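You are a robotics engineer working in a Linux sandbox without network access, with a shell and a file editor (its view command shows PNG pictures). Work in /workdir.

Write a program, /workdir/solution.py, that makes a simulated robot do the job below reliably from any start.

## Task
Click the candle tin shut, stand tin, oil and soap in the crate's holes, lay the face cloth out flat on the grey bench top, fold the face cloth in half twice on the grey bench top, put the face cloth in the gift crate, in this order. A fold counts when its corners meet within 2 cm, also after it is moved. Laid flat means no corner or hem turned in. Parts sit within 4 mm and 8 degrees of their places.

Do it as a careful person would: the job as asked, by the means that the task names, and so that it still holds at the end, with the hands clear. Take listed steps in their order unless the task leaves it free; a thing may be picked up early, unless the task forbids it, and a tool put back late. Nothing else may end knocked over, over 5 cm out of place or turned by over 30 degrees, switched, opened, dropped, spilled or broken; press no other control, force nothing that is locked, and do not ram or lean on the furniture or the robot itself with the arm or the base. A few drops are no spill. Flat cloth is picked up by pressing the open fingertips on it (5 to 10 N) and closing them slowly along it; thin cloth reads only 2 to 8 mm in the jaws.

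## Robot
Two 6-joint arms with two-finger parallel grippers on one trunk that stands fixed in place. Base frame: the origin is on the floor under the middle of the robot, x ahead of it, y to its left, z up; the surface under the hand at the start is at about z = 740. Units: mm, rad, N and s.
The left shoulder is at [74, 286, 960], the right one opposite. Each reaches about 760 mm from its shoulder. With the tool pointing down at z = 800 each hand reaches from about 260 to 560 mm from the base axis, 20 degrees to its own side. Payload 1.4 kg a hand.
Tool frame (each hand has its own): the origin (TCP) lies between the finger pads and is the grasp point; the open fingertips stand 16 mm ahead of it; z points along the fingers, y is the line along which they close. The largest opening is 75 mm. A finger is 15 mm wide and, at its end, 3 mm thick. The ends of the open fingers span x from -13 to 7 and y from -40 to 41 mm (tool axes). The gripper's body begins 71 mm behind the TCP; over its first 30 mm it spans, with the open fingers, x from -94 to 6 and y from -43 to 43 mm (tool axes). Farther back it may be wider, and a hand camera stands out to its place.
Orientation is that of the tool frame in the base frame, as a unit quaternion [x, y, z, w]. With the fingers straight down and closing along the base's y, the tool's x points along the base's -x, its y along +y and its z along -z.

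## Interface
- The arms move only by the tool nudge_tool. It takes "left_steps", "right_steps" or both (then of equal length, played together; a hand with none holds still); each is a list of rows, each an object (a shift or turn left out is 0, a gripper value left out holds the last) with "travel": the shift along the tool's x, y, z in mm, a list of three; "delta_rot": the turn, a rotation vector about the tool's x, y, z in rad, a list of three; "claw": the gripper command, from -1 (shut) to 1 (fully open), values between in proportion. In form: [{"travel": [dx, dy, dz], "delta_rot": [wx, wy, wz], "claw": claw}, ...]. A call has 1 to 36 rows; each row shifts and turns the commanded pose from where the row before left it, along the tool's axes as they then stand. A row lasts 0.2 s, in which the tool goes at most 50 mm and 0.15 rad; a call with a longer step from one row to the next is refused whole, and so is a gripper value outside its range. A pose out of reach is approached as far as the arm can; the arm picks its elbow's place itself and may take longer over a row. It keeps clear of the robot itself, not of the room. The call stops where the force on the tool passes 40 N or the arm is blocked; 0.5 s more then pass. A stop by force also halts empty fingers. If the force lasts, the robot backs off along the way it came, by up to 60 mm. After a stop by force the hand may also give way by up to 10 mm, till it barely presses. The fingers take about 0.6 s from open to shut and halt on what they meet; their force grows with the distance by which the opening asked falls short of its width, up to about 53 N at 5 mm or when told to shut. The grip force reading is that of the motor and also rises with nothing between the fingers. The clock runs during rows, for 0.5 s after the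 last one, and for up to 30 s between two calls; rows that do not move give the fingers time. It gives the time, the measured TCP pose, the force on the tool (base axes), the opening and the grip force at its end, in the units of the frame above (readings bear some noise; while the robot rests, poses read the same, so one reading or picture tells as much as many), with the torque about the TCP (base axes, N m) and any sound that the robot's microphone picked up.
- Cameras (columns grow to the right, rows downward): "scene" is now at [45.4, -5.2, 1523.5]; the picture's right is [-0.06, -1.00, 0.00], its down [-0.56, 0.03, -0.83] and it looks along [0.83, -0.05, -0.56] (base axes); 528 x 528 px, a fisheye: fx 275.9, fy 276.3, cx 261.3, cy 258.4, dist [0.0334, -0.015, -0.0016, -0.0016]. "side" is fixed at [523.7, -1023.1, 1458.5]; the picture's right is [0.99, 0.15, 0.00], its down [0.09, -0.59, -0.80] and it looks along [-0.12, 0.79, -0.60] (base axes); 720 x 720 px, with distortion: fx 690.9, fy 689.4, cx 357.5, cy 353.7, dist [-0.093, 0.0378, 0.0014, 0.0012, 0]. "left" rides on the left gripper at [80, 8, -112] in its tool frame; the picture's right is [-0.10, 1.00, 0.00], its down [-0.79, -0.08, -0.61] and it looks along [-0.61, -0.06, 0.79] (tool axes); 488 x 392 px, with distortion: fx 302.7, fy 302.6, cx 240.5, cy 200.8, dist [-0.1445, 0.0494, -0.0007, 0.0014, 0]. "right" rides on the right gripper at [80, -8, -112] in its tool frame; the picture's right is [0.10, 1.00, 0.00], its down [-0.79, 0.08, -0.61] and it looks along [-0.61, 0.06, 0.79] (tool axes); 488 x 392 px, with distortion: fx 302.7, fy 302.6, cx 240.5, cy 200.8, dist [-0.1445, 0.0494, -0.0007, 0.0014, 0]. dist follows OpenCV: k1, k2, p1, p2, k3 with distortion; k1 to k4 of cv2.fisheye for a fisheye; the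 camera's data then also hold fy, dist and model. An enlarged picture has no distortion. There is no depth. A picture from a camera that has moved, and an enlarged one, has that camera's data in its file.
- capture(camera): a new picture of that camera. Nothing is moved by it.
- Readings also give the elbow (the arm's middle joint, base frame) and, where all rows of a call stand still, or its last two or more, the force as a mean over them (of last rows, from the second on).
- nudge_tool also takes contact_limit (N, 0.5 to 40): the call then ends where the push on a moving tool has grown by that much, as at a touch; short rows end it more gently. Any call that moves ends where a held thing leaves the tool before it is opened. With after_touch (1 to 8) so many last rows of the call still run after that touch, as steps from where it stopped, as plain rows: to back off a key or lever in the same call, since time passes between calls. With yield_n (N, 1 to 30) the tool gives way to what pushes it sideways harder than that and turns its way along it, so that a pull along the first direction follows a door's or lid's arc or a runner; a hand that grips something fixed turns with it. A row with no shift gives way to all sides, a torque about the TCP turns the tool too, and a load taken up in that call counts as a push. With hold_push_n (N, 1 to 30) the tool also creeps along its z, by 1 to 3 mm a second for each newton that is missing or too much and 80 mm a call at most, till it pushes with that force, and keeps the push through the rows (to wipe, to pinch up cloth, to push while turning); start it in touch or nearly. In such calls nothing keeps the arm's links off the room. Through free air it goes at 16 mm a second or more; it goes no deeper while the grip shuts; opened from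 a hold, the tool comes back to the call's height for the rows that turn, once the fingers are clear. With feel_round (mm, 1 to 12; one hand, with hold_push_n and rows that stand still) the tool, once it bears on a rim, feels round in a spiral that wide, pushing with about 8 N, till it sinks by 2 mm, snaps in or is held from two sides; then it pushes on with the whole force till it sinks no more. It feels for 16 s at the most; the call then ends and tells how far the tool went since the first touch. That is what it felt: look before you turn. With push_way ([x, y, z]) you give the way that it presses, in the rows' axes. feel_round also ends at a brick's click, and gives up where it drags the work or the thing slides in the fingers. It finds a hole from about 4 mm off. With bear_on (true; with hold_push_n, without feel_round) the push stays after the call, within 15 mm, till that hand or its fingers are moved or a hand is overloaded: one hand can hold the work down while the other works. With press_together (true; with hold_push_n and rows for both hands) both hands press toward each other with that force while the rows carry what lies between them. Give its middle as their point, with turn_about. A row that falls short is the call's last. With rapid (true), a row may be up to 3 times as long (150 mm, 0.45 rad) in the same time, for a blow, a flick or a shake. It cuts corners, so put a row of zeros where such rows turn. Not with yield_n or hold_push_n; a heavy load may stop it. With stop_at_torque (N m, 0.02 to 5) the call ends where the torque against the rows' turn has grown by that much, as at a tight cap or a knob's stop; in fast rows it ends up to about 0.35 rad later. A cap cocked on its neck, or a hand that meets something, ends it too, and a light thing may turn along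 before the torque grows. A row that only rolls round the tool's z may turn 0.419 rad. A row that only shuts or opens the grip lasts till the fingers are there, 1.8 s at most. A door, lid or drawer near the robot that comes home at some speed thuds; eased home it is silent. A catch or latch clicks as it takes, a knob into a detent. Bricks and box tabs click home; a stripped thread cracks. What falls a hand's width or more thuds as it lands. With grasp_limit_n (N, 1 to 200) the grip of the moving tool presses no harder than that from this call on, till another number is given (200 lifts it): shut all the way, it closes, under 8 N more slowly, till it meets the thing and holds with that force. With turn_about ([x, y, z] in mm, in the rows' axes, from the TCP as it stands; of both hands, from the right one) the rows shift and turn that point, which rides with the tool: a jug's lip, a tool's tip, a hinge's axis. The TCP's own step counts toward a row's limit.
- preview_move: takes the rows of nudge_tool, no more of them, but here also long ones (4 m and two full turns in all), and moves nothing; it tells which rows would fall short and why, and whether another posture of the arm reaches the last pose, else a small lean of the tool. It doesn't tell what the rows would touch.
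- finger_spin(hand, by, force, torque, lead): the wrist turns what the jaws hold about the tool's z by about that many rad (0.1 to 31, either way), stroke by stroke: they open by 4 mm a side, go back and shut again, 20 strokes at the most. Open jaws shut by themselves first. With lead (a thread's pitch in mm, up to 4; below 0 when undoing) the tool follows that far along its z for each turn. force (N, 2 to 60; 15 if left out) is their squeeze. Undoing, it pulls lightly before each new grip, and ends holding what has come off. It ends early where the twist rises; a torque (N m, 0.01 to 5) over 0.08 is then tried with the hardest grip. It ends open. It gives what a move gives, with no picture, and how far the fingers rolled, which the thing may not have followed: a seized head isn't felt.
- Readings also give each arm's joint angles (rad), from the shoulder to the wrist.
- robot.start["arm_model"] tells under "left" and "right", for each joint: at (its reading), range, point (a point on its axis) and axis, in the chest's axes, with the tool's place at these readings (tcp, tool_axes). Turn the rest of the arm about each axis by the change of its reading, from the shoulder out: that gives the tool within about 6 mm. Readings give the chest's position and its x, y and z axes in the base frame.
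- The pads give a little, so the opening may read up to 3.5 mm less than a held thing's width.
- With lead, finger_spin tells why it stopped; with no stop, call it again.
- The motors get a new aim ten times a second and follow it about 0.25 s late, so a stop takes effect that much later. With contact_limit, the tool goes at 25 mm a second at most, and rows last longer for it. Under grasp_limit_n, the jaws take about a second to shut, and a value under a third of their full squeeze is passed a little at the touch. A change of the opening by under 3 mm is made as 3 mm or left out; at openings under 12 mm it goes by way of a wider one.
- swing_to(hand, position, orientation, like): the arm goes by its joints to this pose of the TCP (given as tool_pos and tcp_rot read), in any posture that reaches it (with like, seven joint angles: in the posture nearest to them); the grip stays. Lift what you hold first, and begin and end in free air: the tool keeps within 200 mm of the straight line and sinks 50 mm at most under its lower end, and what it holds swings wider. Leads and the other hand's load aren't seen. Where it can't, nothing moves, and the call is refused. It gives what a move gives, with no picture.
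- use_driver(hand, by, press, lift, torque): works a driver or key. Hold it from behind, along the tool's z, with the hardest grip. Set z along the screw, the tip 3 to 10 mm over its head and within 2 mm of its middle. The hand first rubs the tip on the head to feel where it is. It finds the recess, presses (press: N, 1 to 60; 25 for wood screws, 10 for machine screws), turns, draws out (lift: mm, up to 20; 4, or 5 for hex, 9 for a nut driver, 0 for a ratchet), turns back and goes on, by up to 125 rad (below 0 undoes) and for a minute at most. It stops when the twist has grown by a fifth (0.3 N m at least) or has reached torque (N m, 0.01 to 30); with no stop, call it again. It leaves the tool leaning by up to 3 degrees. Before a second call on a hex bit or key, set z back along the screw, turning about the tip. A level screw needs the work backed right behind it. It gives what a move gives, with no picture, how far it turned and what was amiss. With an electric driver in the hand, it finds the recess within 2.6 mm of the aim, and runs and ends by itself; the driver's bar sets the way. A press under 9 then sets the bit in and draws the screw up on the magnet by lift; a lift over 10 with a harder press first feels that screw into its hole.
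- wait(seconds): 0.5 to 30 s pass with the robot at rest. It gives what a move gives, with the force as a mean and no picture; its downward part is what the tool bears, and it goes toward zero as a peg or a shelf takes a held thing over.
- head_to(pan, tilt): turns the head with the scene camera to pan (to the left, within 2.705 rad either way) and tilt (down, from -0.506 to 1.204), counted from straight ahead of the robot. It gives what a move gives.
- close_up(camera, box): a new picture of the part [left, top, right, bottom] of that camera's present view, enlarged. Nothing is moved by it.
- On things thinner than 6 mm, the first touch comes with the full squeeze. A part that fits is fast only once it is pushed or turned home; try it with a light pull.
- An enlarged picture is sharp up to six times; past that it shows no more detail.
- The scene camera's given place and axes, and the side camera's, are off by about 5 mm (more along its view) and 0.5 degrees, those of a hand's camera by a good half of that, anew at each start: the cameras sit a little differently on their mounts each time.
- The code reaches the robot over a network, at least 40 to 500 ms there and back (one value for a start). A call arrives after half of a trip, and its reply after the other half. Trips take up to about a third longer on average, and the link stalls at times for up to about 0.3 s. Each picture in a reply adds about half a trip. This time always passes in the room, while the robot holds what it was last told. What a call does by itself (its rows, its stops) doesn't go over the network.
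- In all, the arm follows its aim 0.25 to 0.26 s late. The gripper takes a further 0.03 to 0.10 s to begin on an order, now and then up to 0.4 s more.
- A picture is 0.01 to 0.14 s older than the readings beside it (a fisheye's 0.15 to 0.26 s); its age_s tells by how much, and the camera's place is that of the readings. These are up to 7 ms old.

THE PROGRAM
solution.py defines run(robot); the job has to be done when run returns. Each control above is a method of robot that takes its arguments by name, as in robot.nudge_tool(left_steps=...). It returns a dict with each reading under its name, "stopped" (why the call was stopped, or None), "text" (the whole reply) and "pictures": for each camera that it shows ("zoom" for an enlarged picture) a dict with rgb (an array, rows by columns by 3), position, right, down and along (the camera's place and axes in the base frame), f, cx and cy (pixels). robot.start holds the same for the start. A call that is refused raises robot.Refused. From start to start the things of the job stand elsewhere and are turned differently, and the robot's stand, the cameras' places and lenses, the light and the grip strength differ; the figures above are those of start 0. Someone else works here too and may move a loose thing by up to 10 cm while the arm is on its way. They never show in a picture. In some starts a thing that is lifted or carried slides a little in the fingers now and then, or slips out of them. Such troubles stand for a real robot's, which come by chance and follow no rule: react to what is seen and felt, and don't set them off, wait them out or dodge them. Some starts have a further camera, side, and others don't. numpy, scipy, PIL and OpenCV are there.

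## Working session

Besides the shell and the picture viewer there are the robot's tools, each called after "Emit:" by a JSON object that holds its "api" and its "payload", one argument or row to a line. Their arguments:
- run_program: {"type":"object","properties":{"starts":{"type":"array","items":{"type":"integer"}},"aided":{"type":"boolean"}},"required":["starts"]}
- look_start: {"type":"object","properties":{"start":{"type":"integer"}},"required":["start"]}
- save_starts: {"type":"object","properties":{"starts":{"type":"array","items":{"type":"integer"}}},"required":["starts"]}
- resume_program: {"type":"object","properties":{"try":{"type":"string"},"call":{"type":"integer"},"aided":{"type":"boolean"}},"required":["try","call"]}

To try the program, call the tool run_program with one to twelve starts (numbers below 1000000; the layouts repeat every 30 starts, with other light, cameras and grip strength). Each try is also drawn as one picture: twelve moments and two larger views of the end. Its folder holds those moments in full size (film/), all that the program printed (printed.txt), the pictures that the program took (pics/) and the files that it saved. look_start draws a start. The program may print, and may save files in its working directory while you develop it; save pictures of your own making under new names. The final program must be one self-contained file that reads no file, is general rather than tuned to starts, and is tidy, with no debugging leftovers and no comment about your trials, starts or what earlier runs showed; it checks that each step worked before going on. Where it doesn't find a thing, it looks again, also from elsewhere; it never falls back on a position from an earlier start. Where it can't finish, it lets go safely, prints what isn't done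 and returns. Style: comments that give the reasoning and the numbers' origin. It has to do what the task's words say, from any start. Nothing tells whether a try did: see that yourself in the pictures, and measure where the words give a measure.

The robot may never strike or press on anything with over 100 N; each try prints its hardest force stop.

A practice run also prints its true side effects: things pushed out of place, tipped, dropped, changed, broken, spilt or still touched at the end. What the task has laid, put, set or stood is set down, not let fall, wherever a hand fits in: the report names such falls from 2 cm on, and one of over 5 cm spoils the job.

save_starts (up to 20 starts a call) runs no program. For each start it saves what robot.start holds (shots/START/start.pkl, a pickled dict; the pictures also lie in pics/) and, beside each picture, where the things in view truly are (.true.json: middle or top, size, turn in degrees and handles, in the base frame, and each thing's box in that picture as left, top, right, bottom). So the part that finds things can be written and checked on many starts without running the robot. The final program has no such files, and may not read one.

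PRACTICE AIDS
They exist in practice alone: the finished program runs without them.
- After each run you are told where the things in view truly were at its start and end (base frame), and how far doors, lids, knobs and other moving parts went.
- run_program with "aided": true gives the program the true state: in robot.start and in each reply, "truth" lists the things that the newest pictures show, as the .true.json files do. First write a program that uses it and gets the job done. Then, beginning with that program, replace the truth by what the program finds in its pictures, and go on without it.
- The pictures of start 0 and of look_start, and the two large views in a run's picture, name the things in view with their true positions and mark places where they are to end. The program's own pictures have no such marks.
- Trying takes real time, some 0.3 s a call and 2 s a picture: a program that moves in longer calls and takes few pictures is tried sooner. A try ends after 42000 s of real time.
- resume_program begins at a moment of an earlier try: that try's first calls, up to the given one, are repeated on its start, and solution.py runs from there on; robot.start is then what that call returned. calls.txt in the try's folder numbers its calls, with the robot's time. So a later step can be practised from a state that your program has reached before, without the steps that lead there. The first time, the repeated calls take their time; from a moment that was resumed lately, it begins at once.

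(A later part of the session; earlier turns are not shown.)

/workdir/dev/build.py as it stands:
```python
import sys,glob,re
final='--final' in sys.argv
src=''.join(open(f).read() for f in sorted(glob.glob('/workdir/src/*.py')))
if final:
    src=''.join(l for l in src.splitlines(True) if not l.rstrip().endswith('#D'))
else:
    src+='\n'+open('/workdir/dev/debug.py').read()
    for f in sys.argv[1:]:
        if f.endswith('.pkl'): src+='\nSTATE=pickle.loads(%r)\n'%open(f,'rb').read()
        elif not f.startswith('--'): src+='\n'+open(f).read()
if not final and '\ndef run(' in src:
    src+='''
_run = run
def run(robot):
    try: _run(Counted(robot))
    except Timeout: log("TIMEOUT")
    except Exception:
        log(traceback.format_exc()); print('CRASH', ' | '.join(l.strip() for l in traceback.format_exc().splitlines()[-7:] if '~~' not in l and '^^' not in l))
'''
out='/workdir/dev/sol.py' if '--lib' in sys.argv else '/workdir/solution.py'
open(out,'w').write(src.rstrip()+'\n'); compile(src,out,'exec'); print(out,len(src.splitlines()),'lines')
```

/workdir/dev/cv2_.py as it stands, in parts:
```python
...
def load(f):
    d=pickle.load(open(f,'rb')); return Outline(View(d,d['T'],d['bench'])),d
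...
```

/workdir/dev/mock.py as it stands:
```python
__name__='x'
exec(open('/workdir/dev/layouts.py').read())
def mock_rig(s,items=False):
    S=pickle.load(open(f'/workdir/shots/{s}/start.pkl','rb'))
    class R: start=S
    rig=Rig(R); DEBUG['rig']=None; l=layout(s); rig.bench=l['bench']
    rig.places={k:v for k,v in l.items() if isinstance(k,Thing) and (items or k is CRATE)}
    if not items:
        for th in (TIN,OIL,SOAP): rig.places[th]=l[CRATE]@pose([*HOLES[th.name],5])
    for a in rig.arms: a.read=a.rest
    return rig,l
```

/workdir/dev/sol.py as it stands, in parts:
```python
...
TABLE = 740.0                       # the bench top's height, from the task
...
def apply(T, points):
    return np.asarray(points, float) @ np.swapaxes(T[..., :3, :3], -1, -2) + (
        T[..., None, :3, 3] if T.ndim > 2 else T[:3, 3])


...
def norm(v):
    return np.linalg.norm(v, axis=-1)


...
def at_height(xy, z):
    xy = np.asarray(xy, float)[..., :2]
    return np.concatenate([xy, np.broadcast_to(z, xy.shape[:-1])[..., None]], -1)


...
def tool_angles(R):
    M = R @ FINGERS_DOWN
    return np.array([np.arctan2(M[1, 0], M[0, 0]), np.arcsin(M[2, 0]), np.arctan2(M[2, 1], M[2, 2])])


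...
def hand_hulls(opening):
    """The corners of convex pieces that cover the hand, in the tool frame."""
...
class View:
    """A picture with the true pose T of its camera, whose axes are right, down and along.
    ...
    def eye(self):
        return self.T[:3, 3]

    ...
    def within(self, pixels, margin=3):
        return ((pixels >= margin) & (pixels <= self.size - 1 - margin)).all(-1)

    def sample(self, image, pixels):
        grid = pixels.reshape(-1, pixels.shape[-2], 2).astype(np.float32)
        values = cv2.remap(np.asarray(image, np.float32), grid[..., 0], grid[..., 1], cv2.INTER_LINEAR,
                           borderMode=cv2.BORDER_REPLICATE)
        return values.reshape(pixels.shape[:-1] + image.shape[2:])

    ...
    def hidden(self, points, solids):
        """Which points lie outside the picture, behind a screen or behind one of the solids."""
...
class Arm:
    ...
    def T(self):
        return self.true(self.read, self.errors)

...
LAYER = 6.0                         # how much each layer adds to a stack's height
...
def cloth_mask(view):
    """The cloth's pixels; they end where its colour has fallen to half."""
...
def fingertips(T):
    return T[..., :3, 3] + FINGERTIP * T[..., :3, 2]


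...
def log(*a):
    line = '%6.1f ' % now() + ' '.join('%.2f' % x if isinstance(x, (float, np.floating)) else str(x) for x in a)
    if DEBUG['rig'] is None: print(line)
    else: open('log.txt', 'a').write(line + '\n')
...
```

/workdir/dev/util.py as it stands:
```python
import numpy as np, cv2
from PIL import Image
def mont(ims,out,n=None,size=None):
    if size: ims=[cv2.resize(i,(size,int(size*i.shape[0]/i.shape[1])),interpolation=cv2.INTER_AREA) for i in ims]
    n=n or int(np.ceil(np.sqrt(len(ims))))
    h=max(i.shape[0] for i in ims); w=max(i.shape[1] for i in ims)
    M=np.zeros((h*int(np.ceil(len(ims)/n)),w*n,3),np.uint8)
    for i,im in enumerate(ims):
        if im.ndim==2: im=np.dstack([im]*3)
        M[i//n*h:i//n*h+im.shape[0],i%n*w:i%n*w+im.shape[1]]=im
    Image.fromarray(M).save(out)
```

View /workdir/start0/pics/000_side.png

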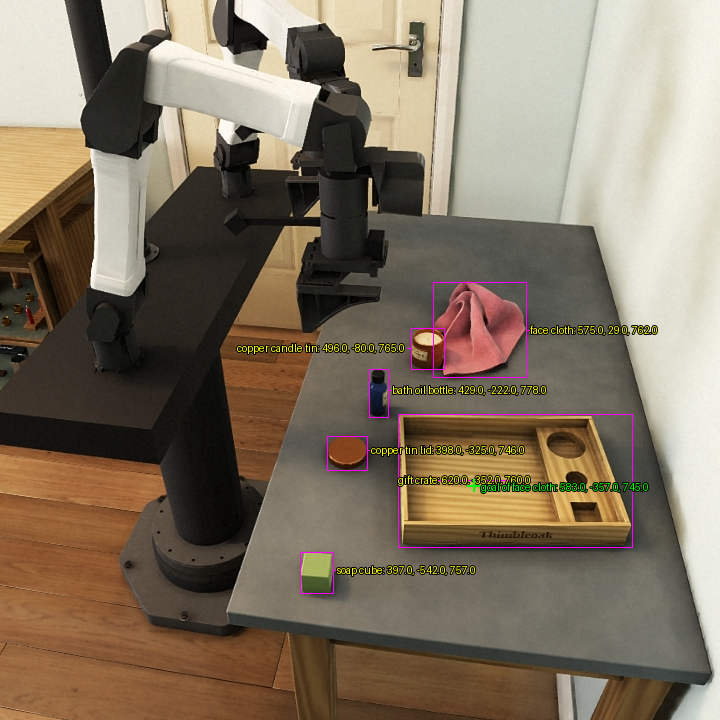

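```bash
cd /workdir; cat dev/layouts.py dev/top.py dev/dm.py dev/cm.py; ls runs | tail -30; ls runs/025*/dbg; cat runs/025*/log.txt
```

```text
exec(open('/workdir/dev/sol.py').read())
import json,glob
def truth_of(s):
    T={}
    for f in sorted(glob.glob(f'/workdir/shots/{s}/pics/*.true.json')):
        d=json.load(open(f)); d=d['things'] if isinstance(d,dict) else d
        for t in d: T[t['name']+('_top' if 'top' in t else '')]=t
    return T
def layout(s):
    T=truth_of(s); out={}
    b=T.get('grey bench top_top') or {3:dict(top=[473,0,740],yaw=-90),24:dict(top=[441,158,740],yaw=-45)}[s%30]; out['bench']=standing(b['top'],np.radians(b['yaw']+90))
    for k,th in (('gift crate',CRATE),('copper candle tin',OPEN_TIN),('bath oil bottle',OIL),('soap cube',SOAP),('copper tin lid',LID)):
        if k in T: out[th]=standing(T[k]['centre'],np.radians(T[k]['yaw']))
    out['cloth']=T['face cloth']; return out
def px(p): p=np.asarray(p)[...,:2]; return np.int32(np.stack([155-p[...,1]/5.2,215-p[...,0]/5.2],-1)*8)
def draw(l,s):
    im=np.full((235,310,3),255,np.uint8)
    def poly(P,c,fill=False):
        (cv2.fillPoly(im,[px(P)],c,cv2.LINE_AA,3) if fill else cv2.polylines(im,[px(P)],True,c,1,cv2.LINE_AA,3))
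    poly(apply(l['bench'],rectangle(*BENCH,0)),(215,215,215),True); poly(rectangle(113,402,0,(48,0)),(0,0,0))
    for sd in (1,-1): poly(ring(636,0,(60,300*sd)),(150,150,255)); poly(ring(490,0,(60,300*sd)),(200,200,255))
    for line in CRATE.lines: poly(apply(l[CRATE],line),(40,90,140))
    for th,c in ((OPEN_TIN,(0,60,200)),(LID,(0,150,255)),(OIL,(255,0,0)),(SOAP,(0,170,0))):
        if th in l: poly(ring(th.radius,0,l[th][:2,3]),c,True)
    C=np.array(l['cloth']['own_corners']); poly(ring(80,0,l['cloth']['centre'][:2]),(180,100,255)); poly(np.array([C[2],l['cloth']['centre']]),(180,0,255))
    cv2.putText(im,str(s),(3,16),0,.6,(0,0,0),1); return im,poly
if __name__=='__main__':
    ims=[draw(layout(s),s)[0] for s in range(30)]
    cv2.imwrite('/workdir/dev/m1.png',np.vstack([np.hstack(ims[i:i+5]) for i in range(0,30,5)]))
import sys; exec(open('/workdir/dev/mock.py').read())
ims=[]
for s in eval(sys.argv[1]):
    l=layout(s); im=np.full((390,390,3),255,np.uint8); P=lambda p:(int(195-p[1]/4),int(340-p[0]/4))
    def poly(pts,c): cv2.polylines(im,[np.array([P(p) for p in pts])],True,c,1,cv2.LINE_AA)
    poly(apply(l['bench'],rectangle(*BENCH,0)),(0,0,0)); poly(rectangle(113,402,0,(48,0)),(160,160,160))
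    for k,T in l.items():
        if k is CRATE:
            for ln in CRATE.lines[1:]: poly(apply(T,ln),(0,100,200))
        elif isinstance(k,Thing): poly(apply(T,ring(k.radius,0)),(200,0,0))
    for side in (1,-1):
        for r in (490,636): cv2.circle(im,P(arm_base(side)),r//4,(0,200,0) if side>0 else (0,0,255),1)
    t=true_thing(json.load(open(f'/workdir/shots/{s}/pics/000_scene.true.json')) if 0 else None,'cloth')
    cv2.putText(im,str(s),(5,20),0,.7,(0,0,0),2); ims.append(im)
ims+=[ims[0]*0]*(-len(ims)%4); cv2.imwrite('/workdir/dev/m1.png',np.vstack([np.hstack(ims[i:i+4]) for i in range(0,len(ims),4)]))
# montage of debug pictures: dm.py run_dir [pattern] [first:last] [cols] [size]
import sys,glob; sys.path.insert(0,'/workdir/dev')
from util import *
a=sys.argv[1:]; pat=a[1] if len(a)>1 else ''
F=[f for d in a[0].split(',') for f in sorted(glob.glob(f'/workdir/runs/{d}/dbg/*.jpg')) if any(p in f.split('/')[-1] for p in pat.split(','))]
if len(a)>2: F=eval('F[%s]'%a[2]) if ':' in a[2] else [F[int(i)] for i in a[2].split(',')]
n=int(a[3]) if len(a)>3 else 4; size=int(a[4]) if len(a)>4 else 1560//n
print([f.split('/')[-1][:-4] for f in F])
mont([cv2.imread(f)[...,::-1] for f in F],'/workdir/dev/m1.png',n,size)
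# one row of cloth pictures a run: cm.py run [first:last] [size]
import sys,glob,cv2,numpy as np
a=sys.argv[1:]; sl=a[1] if len(a)>1 else ':'; size=int(a[2]) if len(a)>2 else 195; n=1560//size; rows=[]
for d in sorted(sum([glob.glob(f'/workdir/runs/{r}') for r in a[0].split(',')],[])):
    F=eval('sorted(glob.glob(d+"/dbg/*cloth.jpg"))[%s]'%sl); ims=[cv2.resize(cv2.imread(f),(size,size),interpolation=cv2.INTER_AREA) for f in F]
    if not ims: continue
    cv2.putText(ims[0],d.split('start')[-1],(3,16),0,.6,(0,255,255),2)
    ims+=[0*ims[0]]*(-len(ims)%n); rows+=[np.hstack(ims[i:i+n]) for i in range(0,len(ims),n)]
cv2.imwrite('/workdir/dev/m1.png',np.vstack(rows))
021_start4
021_start40
021_start6
021_start7
022_start10
022_start14
022_start17
022_start20
022_start21
022_start22
022_start26
022_start37
022_start4
022_start40
022_start6
022_start7
023_start40
024_start10
024_start14
024_start17
024_start20
024_start21
024_start22
024_start26
024_start37
024_start4
024_start40
024_start6
024_start7
025_start37
001_cloth.jpg
001_cloth.pkl
002_hand_slid.jpg
003_head_slid.jpg
004_s_slid.jpg
005_hand_up.jpg
006_head_up.jpg
007_s_up.jpg
008_hand_hung.jpg
009_head_hung.jpg
010_s_hung.jpg
011_cloth.jpg
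011_cloth.pkl
 181.9 CLOTH area 0.28 sides [147. 151. 157. 160.] true 0.27 [11. 14. 29. 16.] 770.00
 181.9 [[0, 0, 3], [1, 13, 10], [-7, 10, 16], [-21, 5, 23]] SPREAD 23
 181.9 option left -0.81 48.90
 181.9 option left -0.83 36.26
 181.9 option right 0.62 48.90
 181.9 option right -0.14 60.11
 188.7   B down 50.40 [[1, -58, 3], [0, -71, 10], [9, -68, 16], [22, -63, 23]] tips [2, 2, 29] [-1.6 -0.9  1.7]
 192.9   B slid 50.40 [[29, -56, 3], [29, -71, 9], [38, -70, 15], [51, -66, 22]] tips [53, -1, 25] [-1.5 -4.1  4.4]
 201.1   B shut 7.00 [[36, -56, 13], [34, -70, 18], [45, -69, 26], [56, -64, 26]] tips [54, -1, 23] [-1.2 -0.6  1.1]
 202.3   B up 7.00 [[40, -56, 37], [36, -70, 45], [45, -68, 50], [55, -62, 51]] tips [54, 0, 52] [ 1.5  0.  -1.5]
 205.4   B hung 7.00 [[125, -45, 194], [143, -67, 213], [153, -62, 219], [160, -57, 219]] tips [156, 1, 209] [-4.5 -3.  -1.1]
 209.4   B laid 7.00 [[43, -50, 3], [34, -65, 12], [41, -65, 22], [50, -59, 26]] tips [49, 2, 23] [1.  0.4 2.4]
 213.1   B after 49.80 [[43, -49, 3], [34, -65, 6], [40, -65, 12], [50, -62, 19]] tips [-25, -1, 89] [ 2.4  0.2 -2.2]
 218.4 CLOTH area 0.27 sides [135. 144. 157. 157.] true 0.26 [ 9. 19. 22. 13.] 773.00
 218.4 RESB 1.05 [[0, 0, 3], [10, 16, 6], [4, 16, 12], [-7, 13, 19]] SPREAD 19 sides [135, 144, 157, 157]
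```

```bash
cd /workdir; python3 dev/dm.py 025_start37 slid,up,hung : 3; cp dev/m1.png dev/m2.png; python3 dev/dm.py 024_start4,024_start37,024_start10,024_start22 f1_hand,f1_head_laid :12 3 500
```

```text
['002_hand_slid', '003_head_slid', '004_s_slid', '005_hand_up', '006_head_up', '007_s_up', '008_hand_hung', '009_head_hung', '010_s_hung']
['019_f1_head_laid', '020_f1_hand_laid', '021_f1_hand_laid', '019_f1_head_laid', '020_f1_hand_laid', '021_f1_hand_laid', '020_f1_head_laid', '021_f1_hand_laid', '022_f1_hand_laid', '020_f1_head_laid', '021_f1_hand_laid', '022_f1_hand_laid']
```

View /workdir/dev/m2.png

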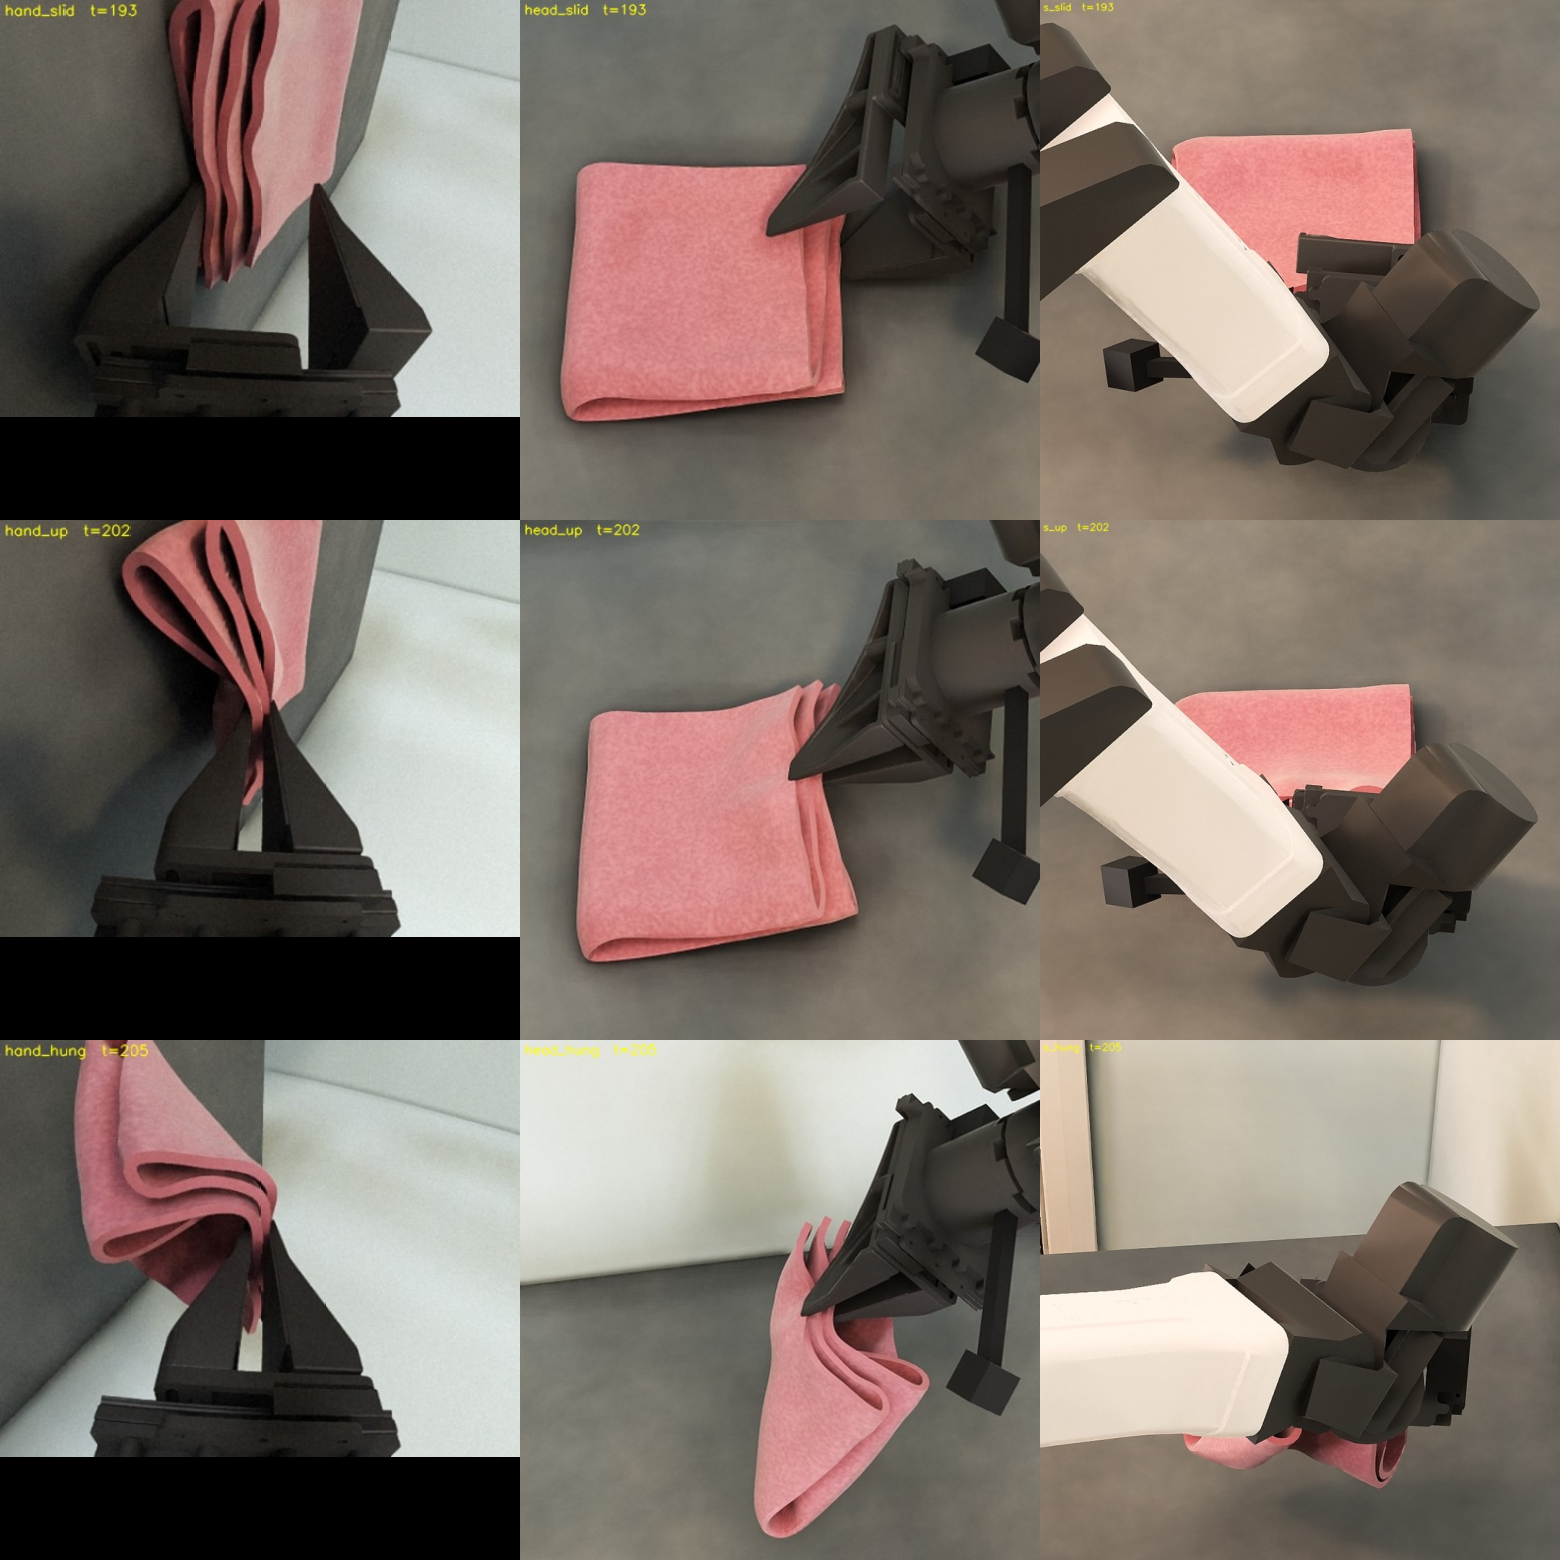

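View /workdir/dev/m1.png

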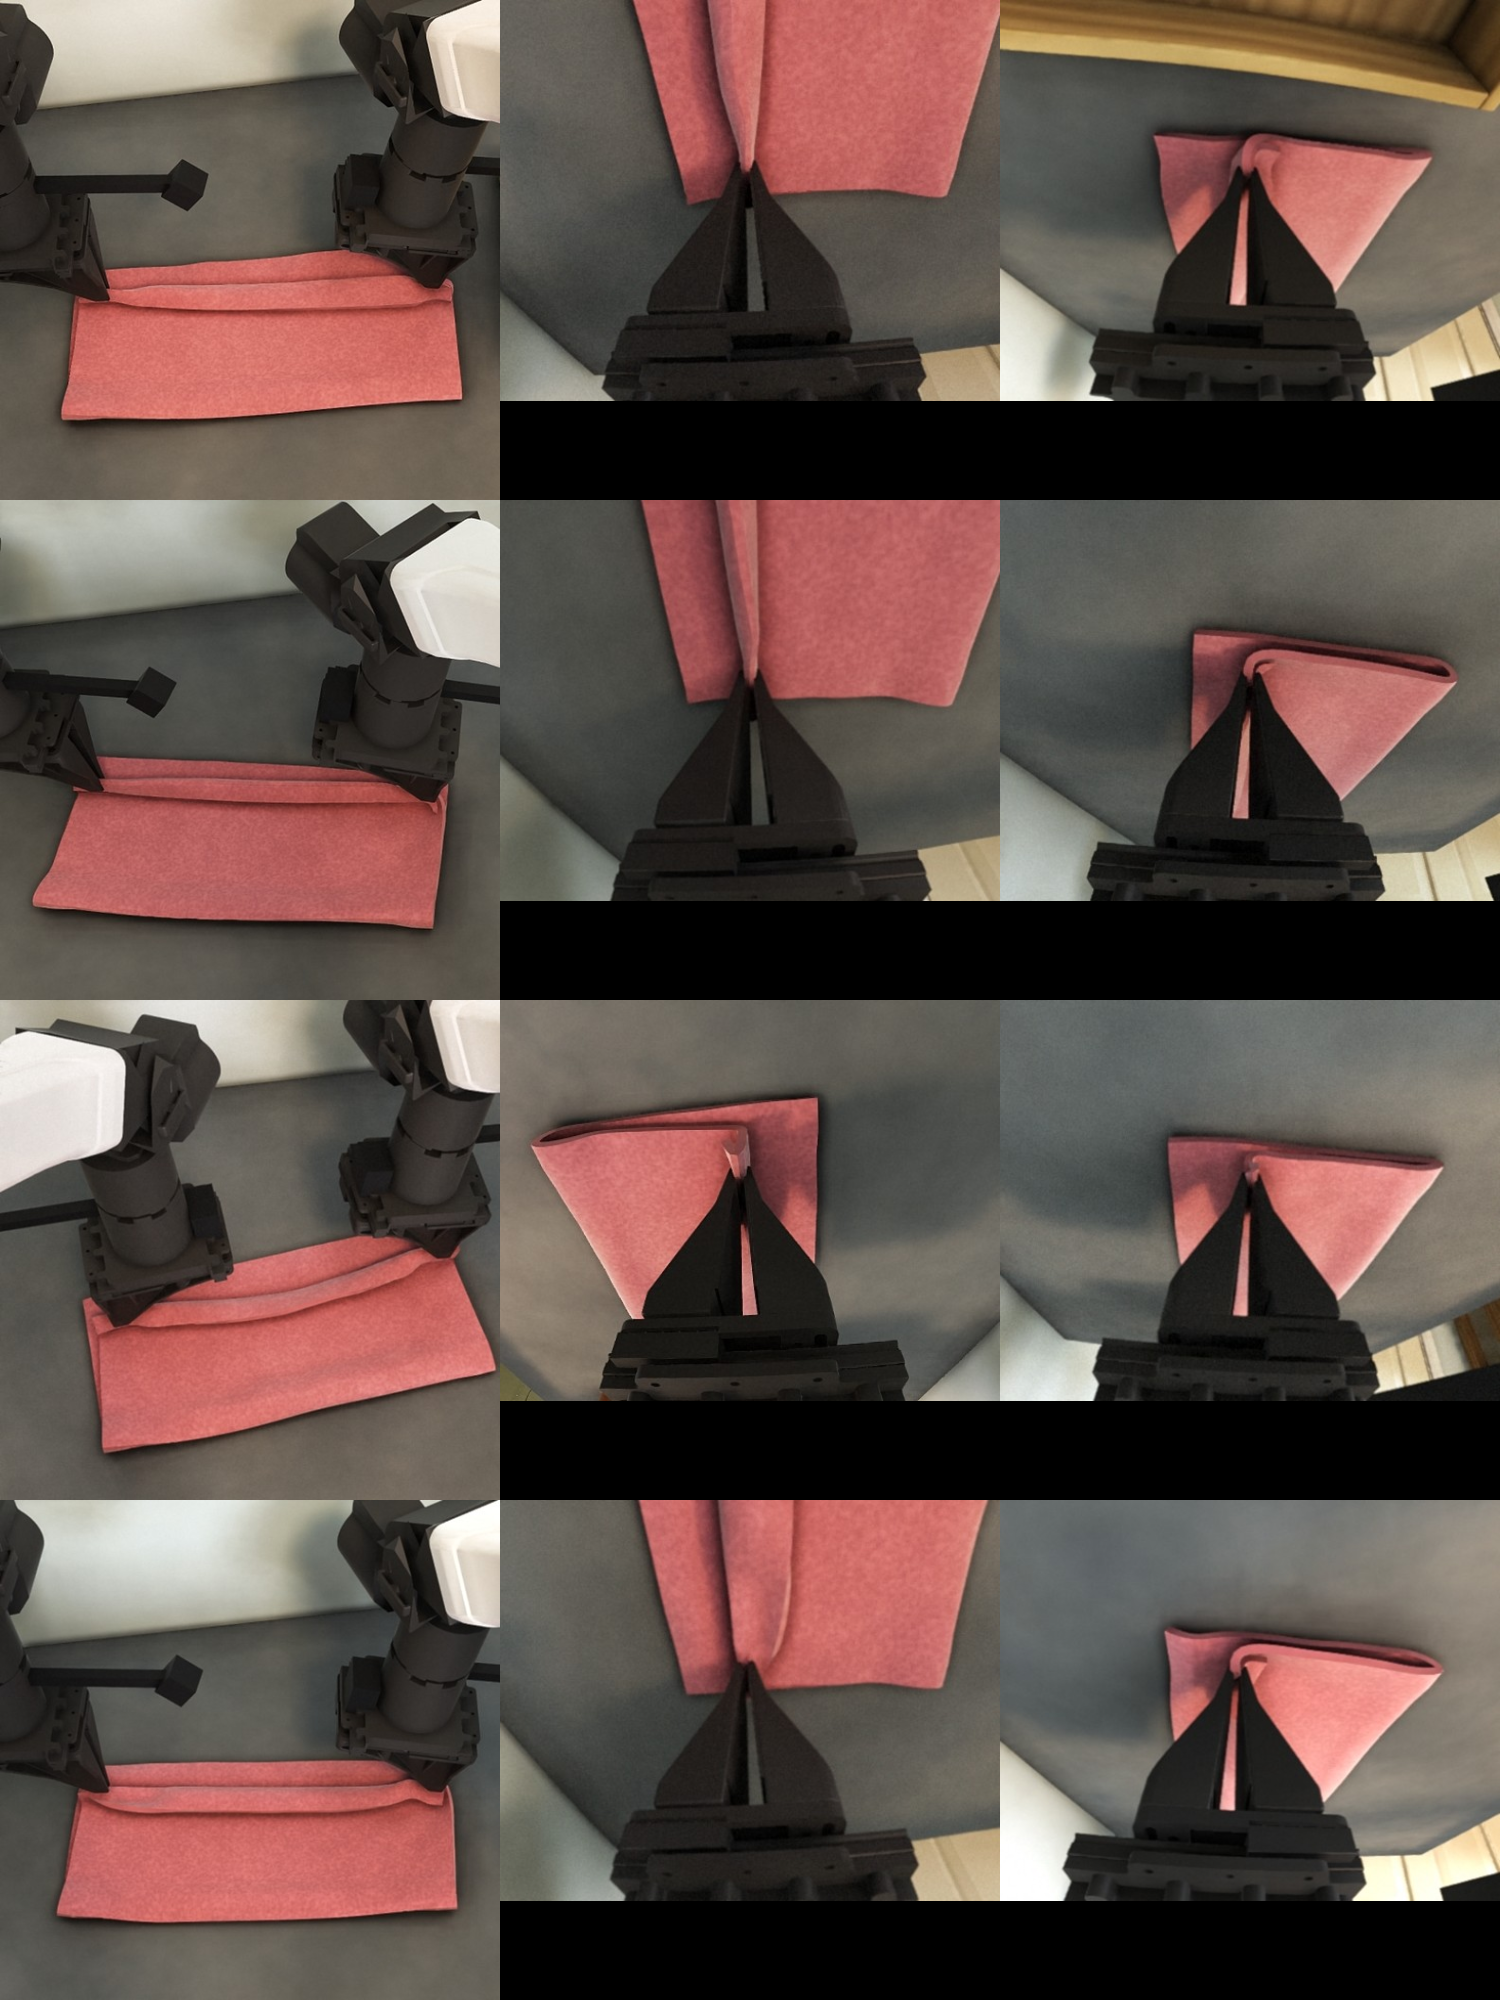

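```bash
cd /workdir; cat >> src/55_cloth_sight.py <<'EOF'


def lying_corner(view, guess, ahead, aside, top=LAYER):
    """Where a corner that lies on the bench is, within 25 mm of a guess; None if it is hidden.
    `ahead` and `aside` point out of the cloth across its two edges, and `top` is its thickness."""
    mask, corner, steps = cloth_mask(view), np.array(guess, float), np.arange(-25, 25, 0.5)
    for out, along in ((ahead, aside), (aside, ahead)) * 2:
        # An edge that faces the camera shows its foot against the bench, one that faces away its top.
        z = TABLE + (1.0 if (view.eye[:2] - corner) @ out > 0 else top)
        across = corner - np.arange(6, 34, 3)[:, None, None] * along + steps[:, None] * out
        pixels = view.pixels(at_height(across, z))
        cloth = view.sample(mask, pixels) > 0.5
        bench = (view.sample(view.screened, pixels) == 0) & view.within(pixels) & ~cloth
        ends = [np.nonzero(row)[0][-1] for row in cloth if row.any()]
        ends = [k for k, row in zip(ends, bench[cloth.any(1)]) if row[k + 1:k + 7].sum() == 6]
        if len(ends) < 3:
            return None
        corner += out * np.median(steps[ends[:5]])
    return corner
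EOF
python3 dev/build.py --lib; cat > dev/v1.py <<'EOF'
exec(open('/workdir/dev/sol.py').read())
import glob
def load_view(P,screens=()):
    v=View(dict(rgb=P['rgb'],f=1,cx=0,cy=0),P['T'],P['bench'],screens); v.focal,v.centre,v.radial,v.tangential=P['focal'],P['centre'],P['radial'],P['tangential']; return v
if __name__=='__main__':
  E=[]
  for f in sorted(glob.glob('/workdir/runs/024_*/dbg/*f1_hand_laid.pkl')):
    P=pickle.load(open(f,'rb')); A=min(P['arms'],key=lambda T:norm(T[:3,3]-P['T'][:3,3])); v=load_view(P,[apply(A,h) for h in hand_hulls(4.)]); F=P['F']
    side=np.sign(apply(inv(F),A[:3,3])[1]); guess=apply(F,[0,148*side,0])[:2]; C=P['C'][np.argmin(norm(P['C'][:,:2]-guess))]
    c=lying_corner(v,guess,F[:2,0],F[:2,1]*side); ax=np.array([F[:2,0],F[:2,1]*side])
    print(f.split('/')[3],side,'true-guess',ax@(C[:2]-guess),'err',None if c is None else ax@(c-C[:2]),'cam out',(v.eye[:2]-guess)@ax[1]>0, C[2]-740)
    if c is not None: E.append(ax@(c-C[:2]))
  print(np.mean(E,0),np.std(E,0))
EOF
python3 dev/v1.py
```

```text
/workdir/dev/sol.py 1717 lines
024_start10 1.0 true-guess [-6.7 -1.9] err [-4.8  6.4] cam out True 4.0
024_start10 -1.0 true-guess [-7.9  1.9] err [-4.6 -2.4] cam out True 5.0
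024_start14 1.0 true-guess [-13.1  -2.9] err None cam out False 3.0
024_start14 -1.0 true-guess [-19.3   6.1] err [-4.7 -0.6] cam out True 3.0
024_start17 1.0 true-guess [-5.8 -2.2] err [-8.2  4.7] cam out True 5.0
024_start17 -1.0 true-guess [-4.7  2.2] err [-5.3  1.3] cam out False 7.0
024_start22 1.0 true-guess [-9.7 -3.3] err [-6.8  0.8] cam out False 3.0
024_start22 -1.0 true-guess [-11.2   4.8] err [-5.8 -2.3] cam out True 3.0
024_start26 1.0 true-guess [-14.5  -0.1] err None cam out False 6.0
024_start26 -1.0 true-guess [-8.6  0.1] err [1.1 0.9] cam out False 3.0
024_start37 1.0 true-guess [-14.   -6.2] err [-2.  5.] cam out False 7.0
024_start37 -1.0 true-guess [-20.8   4.7] err [-1.2 -1.7] cam out True 3.0
024_start4 1.0 true-guess [-15.1  -1.1] err [-0.9  4.6] cam out False 9.0
024_start4 -1.0 true-guess [-1.7  0.2] err [-4.3 -1.2] cam out True 3.0
024_start40 1.0 true-guess [-9.8 -1.1] err [-4.2  5.1] cam out True 8.0
024_start40 -1.0 true-guess [-8.1  2.2] err [-6.9 -1.7] cam out True 3.0
024_start7 1.0 true-guess [-21.8   5.6] err [-0.7  4.9] cam out True 3.0
024_start7 -1.0 true-guess [-4.2 -4.5] err [-2.3 -2. ] cam out True 3.0
[-3.9  1.4] [2.5 3.1]
```

```bash
cd /workdir; cat > dev/v2.py <<'EOF'
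__name__='x'; exec(open('/workdir/dev/v1.py').read())
import re
R=[]
for f in sorted(glob.glob('/workdir/runs/024_*/dbg/*f1_hand_laid.pkl')):
    P=pickle.load(open(f,'rb')); A=min(P['arms'],key=lambda T:norm(T[:3,3]-P['T'][:3,3])); v=load_view(P,[apply(A,h) for h in hand_hulls(4.)]); F=P['F']
    side=np.sign(apply(inv(F),A[:3,3])[1]); guess=apply(F,[-10,148*side,0])[:2]
    c=lying_corner(v,guess,F[:2,0],F[:2,1]*side); ax=np.array([F[:2,0],F[:2,1]*side])
    L=open(f.split('dbg')[0]+'log.txt').read(); m=re.search(r'RES1.* L (\[.*?\]) R (\[.*?\])',L); res=np.array(eval(m.group(1 if side>0 else 2)))[:2]*(1,side)
    if c is None: print(f,'none'); continue
    d=ax@(fingertips(A)[:2]-c); R.append(res-d); print(f.split('/')[3],side,'tips-seen',d,'res',res,'offset',res-d,'tipz',fingertips(A)[2]-740,np.degrees(tool_angles(A[:3,:3])))
print(np.mean(R,0),np.std(R,0))
EOF
python3 dev/v2.py; grep -h "pinch \|T f1" runs/024_start4/log.txt | tail -22
```

```text
024_start10 1.0 tips-seen [-39.2 -29.2] res [  6. -11.] offset [45.2 18.2] tipz 20.208596410004816 [-83.3   0.2   0. ]
024_start10 -1.0 tips-seen [-42.7 -10. ] res [-2. -1.] offset [40.7  9. ] tipz 19.99177109659479 [96.5 14.3  0.1]
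/workdir/runs/024_start14/dbg/022_f1_hand_laid.pkl none
024_start14 -1.0 tips-seen [-28.1 -14.3] res [17. -0.] offset [45.1 14.3] tipz 18.302679762639514 [83.5  0.3 -0.3]
024_start17 1.0 tips-seen [-39.9 -27. ] res [-5. -6.] offset [34.9 21. ] tipz 15.67286363272217 [-82.    0.3  -0. ]
024_start17 -1.0 tips-seen [-40.6 -12. ] res [1. 1.] offset [41.6 13. ] tipz 18.350961763148007 [-82.3   0.1   0. ]
024_start22 1.0 tips-seen [-35.5 -20.2] res [ -1. -10.] offset [34.5 10.2] tipz 18.265276608969657 [82.7 -0.2 -0.1]
024_start22 -1.0 tips-seen [-36.1  -9. ] res [0. 2.] offset [36.1 11. ] tipz 19.85574728100505 [82.8 14.4  0.2]
/workdir/runs/024_start26/dbg/022_f1_hand_laid.pkl none
024_start26 -1.0 tips-seen [-48.3  -7.6] res [-13.   8.] offset [35.3 15.6] tipz 17.727138369692625 [-89.9  -2.    5.9]
024_start37 1.0 tips-seen [-35.5 -18.9] res [ 6. -2.] offset [41.5 16.9] tipz 16.576080013877117 [78.7  0.  -0.2]
024_start37 -1.0 tips-seen [-30.1 -13. ] res [13.  1.] offset [43.1 14. ] tipz 21.685488697092524 [78.4 14.7 -0.3]
024_start4 1.0 tips-seen [-35.4 -24.8] res [ 9. -8.] offset [44.4 16.8] tipz 18.70666910945772 [85.4  0.4 -0.1]
024_start4 -1.0 tips-seen [-46.6  -9.4] res [0. 5.] offset [46.6 14.4] tipz 18.474226434819684 [85.1 14.5  0.2]
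024_start40 1.0 tips-seen [-39.  -31.3] res [ -3. -12.] offset [36.  19.3] tipz 16.229045916690552 [-85.5   0.4  -0. ]
024_start40 -1.0 tips-seen [-38.4 -10. ] res [-4. -1.] offset [34.4  9. ] tipz 18.986508884386808 [94.5 14.4  0.3]
024_start7 1.0 tips-seen [-29.4 -37.5] res [ 20. -19.] offset [49.4 18.5] tipz 18.151333865385595 [-90.1  13.9   0. ]
024_start7 -1.0 tips-seen [-45.1  -1. ] res [-11.  11.] offset [34.1 12. ] tipz 18.819664469073473 [89.7 14.3 -0.1]
[40.2 14.6] [5.  3.6]
  75.8 pinch 0 36.00 right [ 404.7 -207.3  759.4] [79.5 -0.5 -0.1] off [ 1.1 -0.5  3.4] w 4.20 [-1.8  0.7  8.8]
 114.7 pinch 0 33.00 right [ 350.8 -156.8  762.4] [53.6 -1.9  0.5] off [-5.1 -3.2  6.4] w 3.20 [-0.8  0.6  9.5]
 114.7 pinch 0 33.00 left [497.7  42.3 759.5] [53.5 -1.1  0.5] off [-5.  -2.3  3.5] w 2.60 [0.6 1.1 8.7]
 140.3   T f1 before [36.3, 35.8] [[-300, 145, 3], [-286, -150, 13], [-3, -147, 3], [-9, 146, 9]] [[-547, 448, 245], [-459, -555, 243]]
 147.5   T f1 down [36.3, 35.8] [[-300, 145, 3], [-288, -152, 8], [-3, -147, 3], [-9, 146, 9]] [[-285, 131, 10], [-271, -132, 13]]
 156.2 pinch 0 36.00 left [331.3 161.5 758.2] [87.8 -0.6  0.3] off [-0.4 -4.5  2.2] w 3.80 [-0.1  2.   7.6]
 156.2 pinch 0 36.00 right [ 322.  -100.1  761.1] [88.  14.4 -0.5] off [1.8 2.2 4.1] w 4.00 [-1.1 -1.2  8.7]
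 156.2   T f1 pinched [3.8, 4.0] [[-284, 140, 3], [-277, -150, 3], [-7, -150, 3], [-16, 148, 9]] [[-283, 127, 2], [-270, -130, 6]]
 161.6   T f1 laid [3.7, 3.8] [[-52, 139, 21], [-64, -153, 12], [-2, -148, 3], [-15, 147, 9]] [[-52, 126, 18], [-53, -138, 19]]
 173.1   T f1 after [35.7, 36.2] [[-6, 140, 13], [-2, -152, 8], [-2, -147, 3], [-15, 148, 4]] [[-548, 448, 243], [-457, -555, 242]]
 190.7 pinch 0 48.00 left [575.9 133.6 758.2] [-5.6 44.5 -2.4] off [18.8 -8.2  3. ] w 7.70 [-3.3  0.5 10.1]
 221.1 pinch 0 52.00 left [529.4   4.3 762.9] [-4.  16.7 -2.3] off [ -0.6 -12.1   5.9] w 10.60 [-4.8  1.1  9.7]
 250.7 pinch 0 52.00 left [499.7  71.6 763.7] [-37.2   2.6  -1.5] off [-3.2 -4.2  7.5] w 8.50 [ 2.2 -2.3 10.8]
 288.7 pinch 0 36.00 right [528.9 -19.3 766.9] [-12.3  19.    0. ] off [ 1.9 -0.3  9.8] w 7.00 [ 1.2  1.  10.1]
 325.7 pinch 0 36.00 right [394.8  -2.1 764. ] [93.4 -0.9  0.7] off [-4.3 -3.7  8. ] w 6.60 [-0.9  2.8  8.9]
```

```bash
cd /workdir; cat > dev/v3.py <<'EOF'
import re,glob,numpy as np
np.set_printoptions(precision=1,suppress=True)
R=[]
for f in sorted(glob.glob('/workdir/runs/024_*/log.txt')):
    T={}
    for l in open(f):
        m=re.match(r'.* T f1 (\w+) (\[.*?\]) (\[\[.*?\]\]) (\[\[.*\]\])',l)
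        if m: T.setdefault(m.group(1),[np.array(eval(m.group(k))) for k in (2,3,4)])
    if 'after' not in T: continue
    for h,(i,j) in enumerate(((0,3),(1,2))):
        b,p,l,a=[T[k] for k in ('before','pinched','laid','after')]
        L=b[1][j,0]-b[1][i,0]; D=p[1][j,0]-p[2][h,0]; off=a[1][i,0]-l[2][h,0]
        R.append([L,D,L-D,p[1][j,0]-b[1][j,0],p[2][h,0]-b[1][i,0],l[2][h,2],p[0][h],b[1][i,2],off]); print(f[14:25],h,np.array(R[-1]), l[1][i]-l[2][h], p[1][i]-p[2][h])
R=np.array(R); print(np.corrcoef(R.T)[-1]*10,R.std(0))
for cols in ([2],[1],[3],[4],[1,2],[1,5]):
    A=np.c_[R[:,cols],np.ones(len(R))]; x=np.linalg.lstsq(A,R[:,-1],rcond=None)[0]; print(cols,x.round(2).tolist(),(A@x-R[:,-1]).std())
EOF
python3 dev/v3.py
```

```text
024_start10 0 [291.  271.   20.  -10.   10.   20.    3.8   3.   49. ] [ 0 13  2] [ 0 16  1]
024_start10 1 [292.  270.   22.   -8.   14.   20.    3.5   4.   43. ] [  4 -13  -4] [  5 -13  -4]
024_start14 0 [294.  265.   29.  -15.   14.   19.    3.4   3.   58. ] [9 9 5] [ 9 12  2]
024_start14 1 [284.  254.   30.  -16.   14.   19.    3.7   3.   48. ] [-9 -2 -5] [  3 -15  -2]
024_start17 0 [293.  274.   19.   -8.   11.   16.    4.5   3.   43. ] [ 7 14  5] [ 9 16  4]
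024_start17 1 [289.  271.   18.   -6.   12.   19.    3.6   5.   46. ] [ -2 -12  -6] [ -1 -11  -3]
024_start22 0 [292.  270.   22.   -8.   14.   18.    2.8   3.   41. ] [ 3 15  6] [ 5 16  2]
024_start22 1 [285. 260.  25. -11.  14.  20.   3.   3.  42.] [-9 -7 -6] [ -1 -19  -4]
024_start26 0 [288.  255.   33.  -11.   22.   16.    4.6   3.   49. ] [-1 11  1] [ 1 10  0]
024_start26 1 [295. 269.  26.  -5.  21.  18.   4.   3.  34.] [ -1 -14   0] [  1 -18   1]
024_start37 0 [296.  269.   27.  -12.   15.   17.    3.6   3.   42. ] [ 0 14  0] [ 0 15 -1]
024_start37 1 [293.  257.   36.  -23.   13.   21.    3.6   5.   43. ] [-10  -9  -7] [ -3 -18  -6]
024_start4/ 0 [291.  267.   24.   -7.   17.   18.    3.8   3.   46. ] [ 0 13  3] [-1 13  1]
024_start4/ 1 [283. 263.  20.  -4.  16.  19.   4.  13.  51.] [-11 -15  -7] [ -7 -20  -3]
024_start40 0 [290. 269.  21.  -7.  14.  16.   4.   3.  40.] [ 3 13  2] [ 4 14  2]
024_start40 1 [295.  270.   25.  -11.   14.   19.    3.6   5.   39. ] [  5 -13  -1] [  7 -13  -2]
024_start7/ 0 [296.  258.   38.  -20.   18.   19.    3.7   7.   48. ] [-9  8 -6] [-5 11 -3]
024_start7/ 1 [293. 272.  21.  -6.  15.  19.   4.   3.  36.] [  1 -13  -2] [  5 -16  -3]
[-3.1 -4.1  2.3 -3.2 -1.   1.3  0.1  2.9 10. ] [3.9 6.2 5.7 5.  3.  1.4 0.4 2.4 5.6]
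[2] [0.22, 38.65] 5.419177500257751
[1] [-0.37, 142.15] 5.086737242741187
[3] [-0.35, 40.66] 5.279311717275038
[4] [-0.18, 47.07] 5.540831980739755
[1, 2] [-0.54, -0.24, 194.91] 5.0174499773080266
[1, 5] [-0.36, 0.19, 136.4] 5.079971694099825
```

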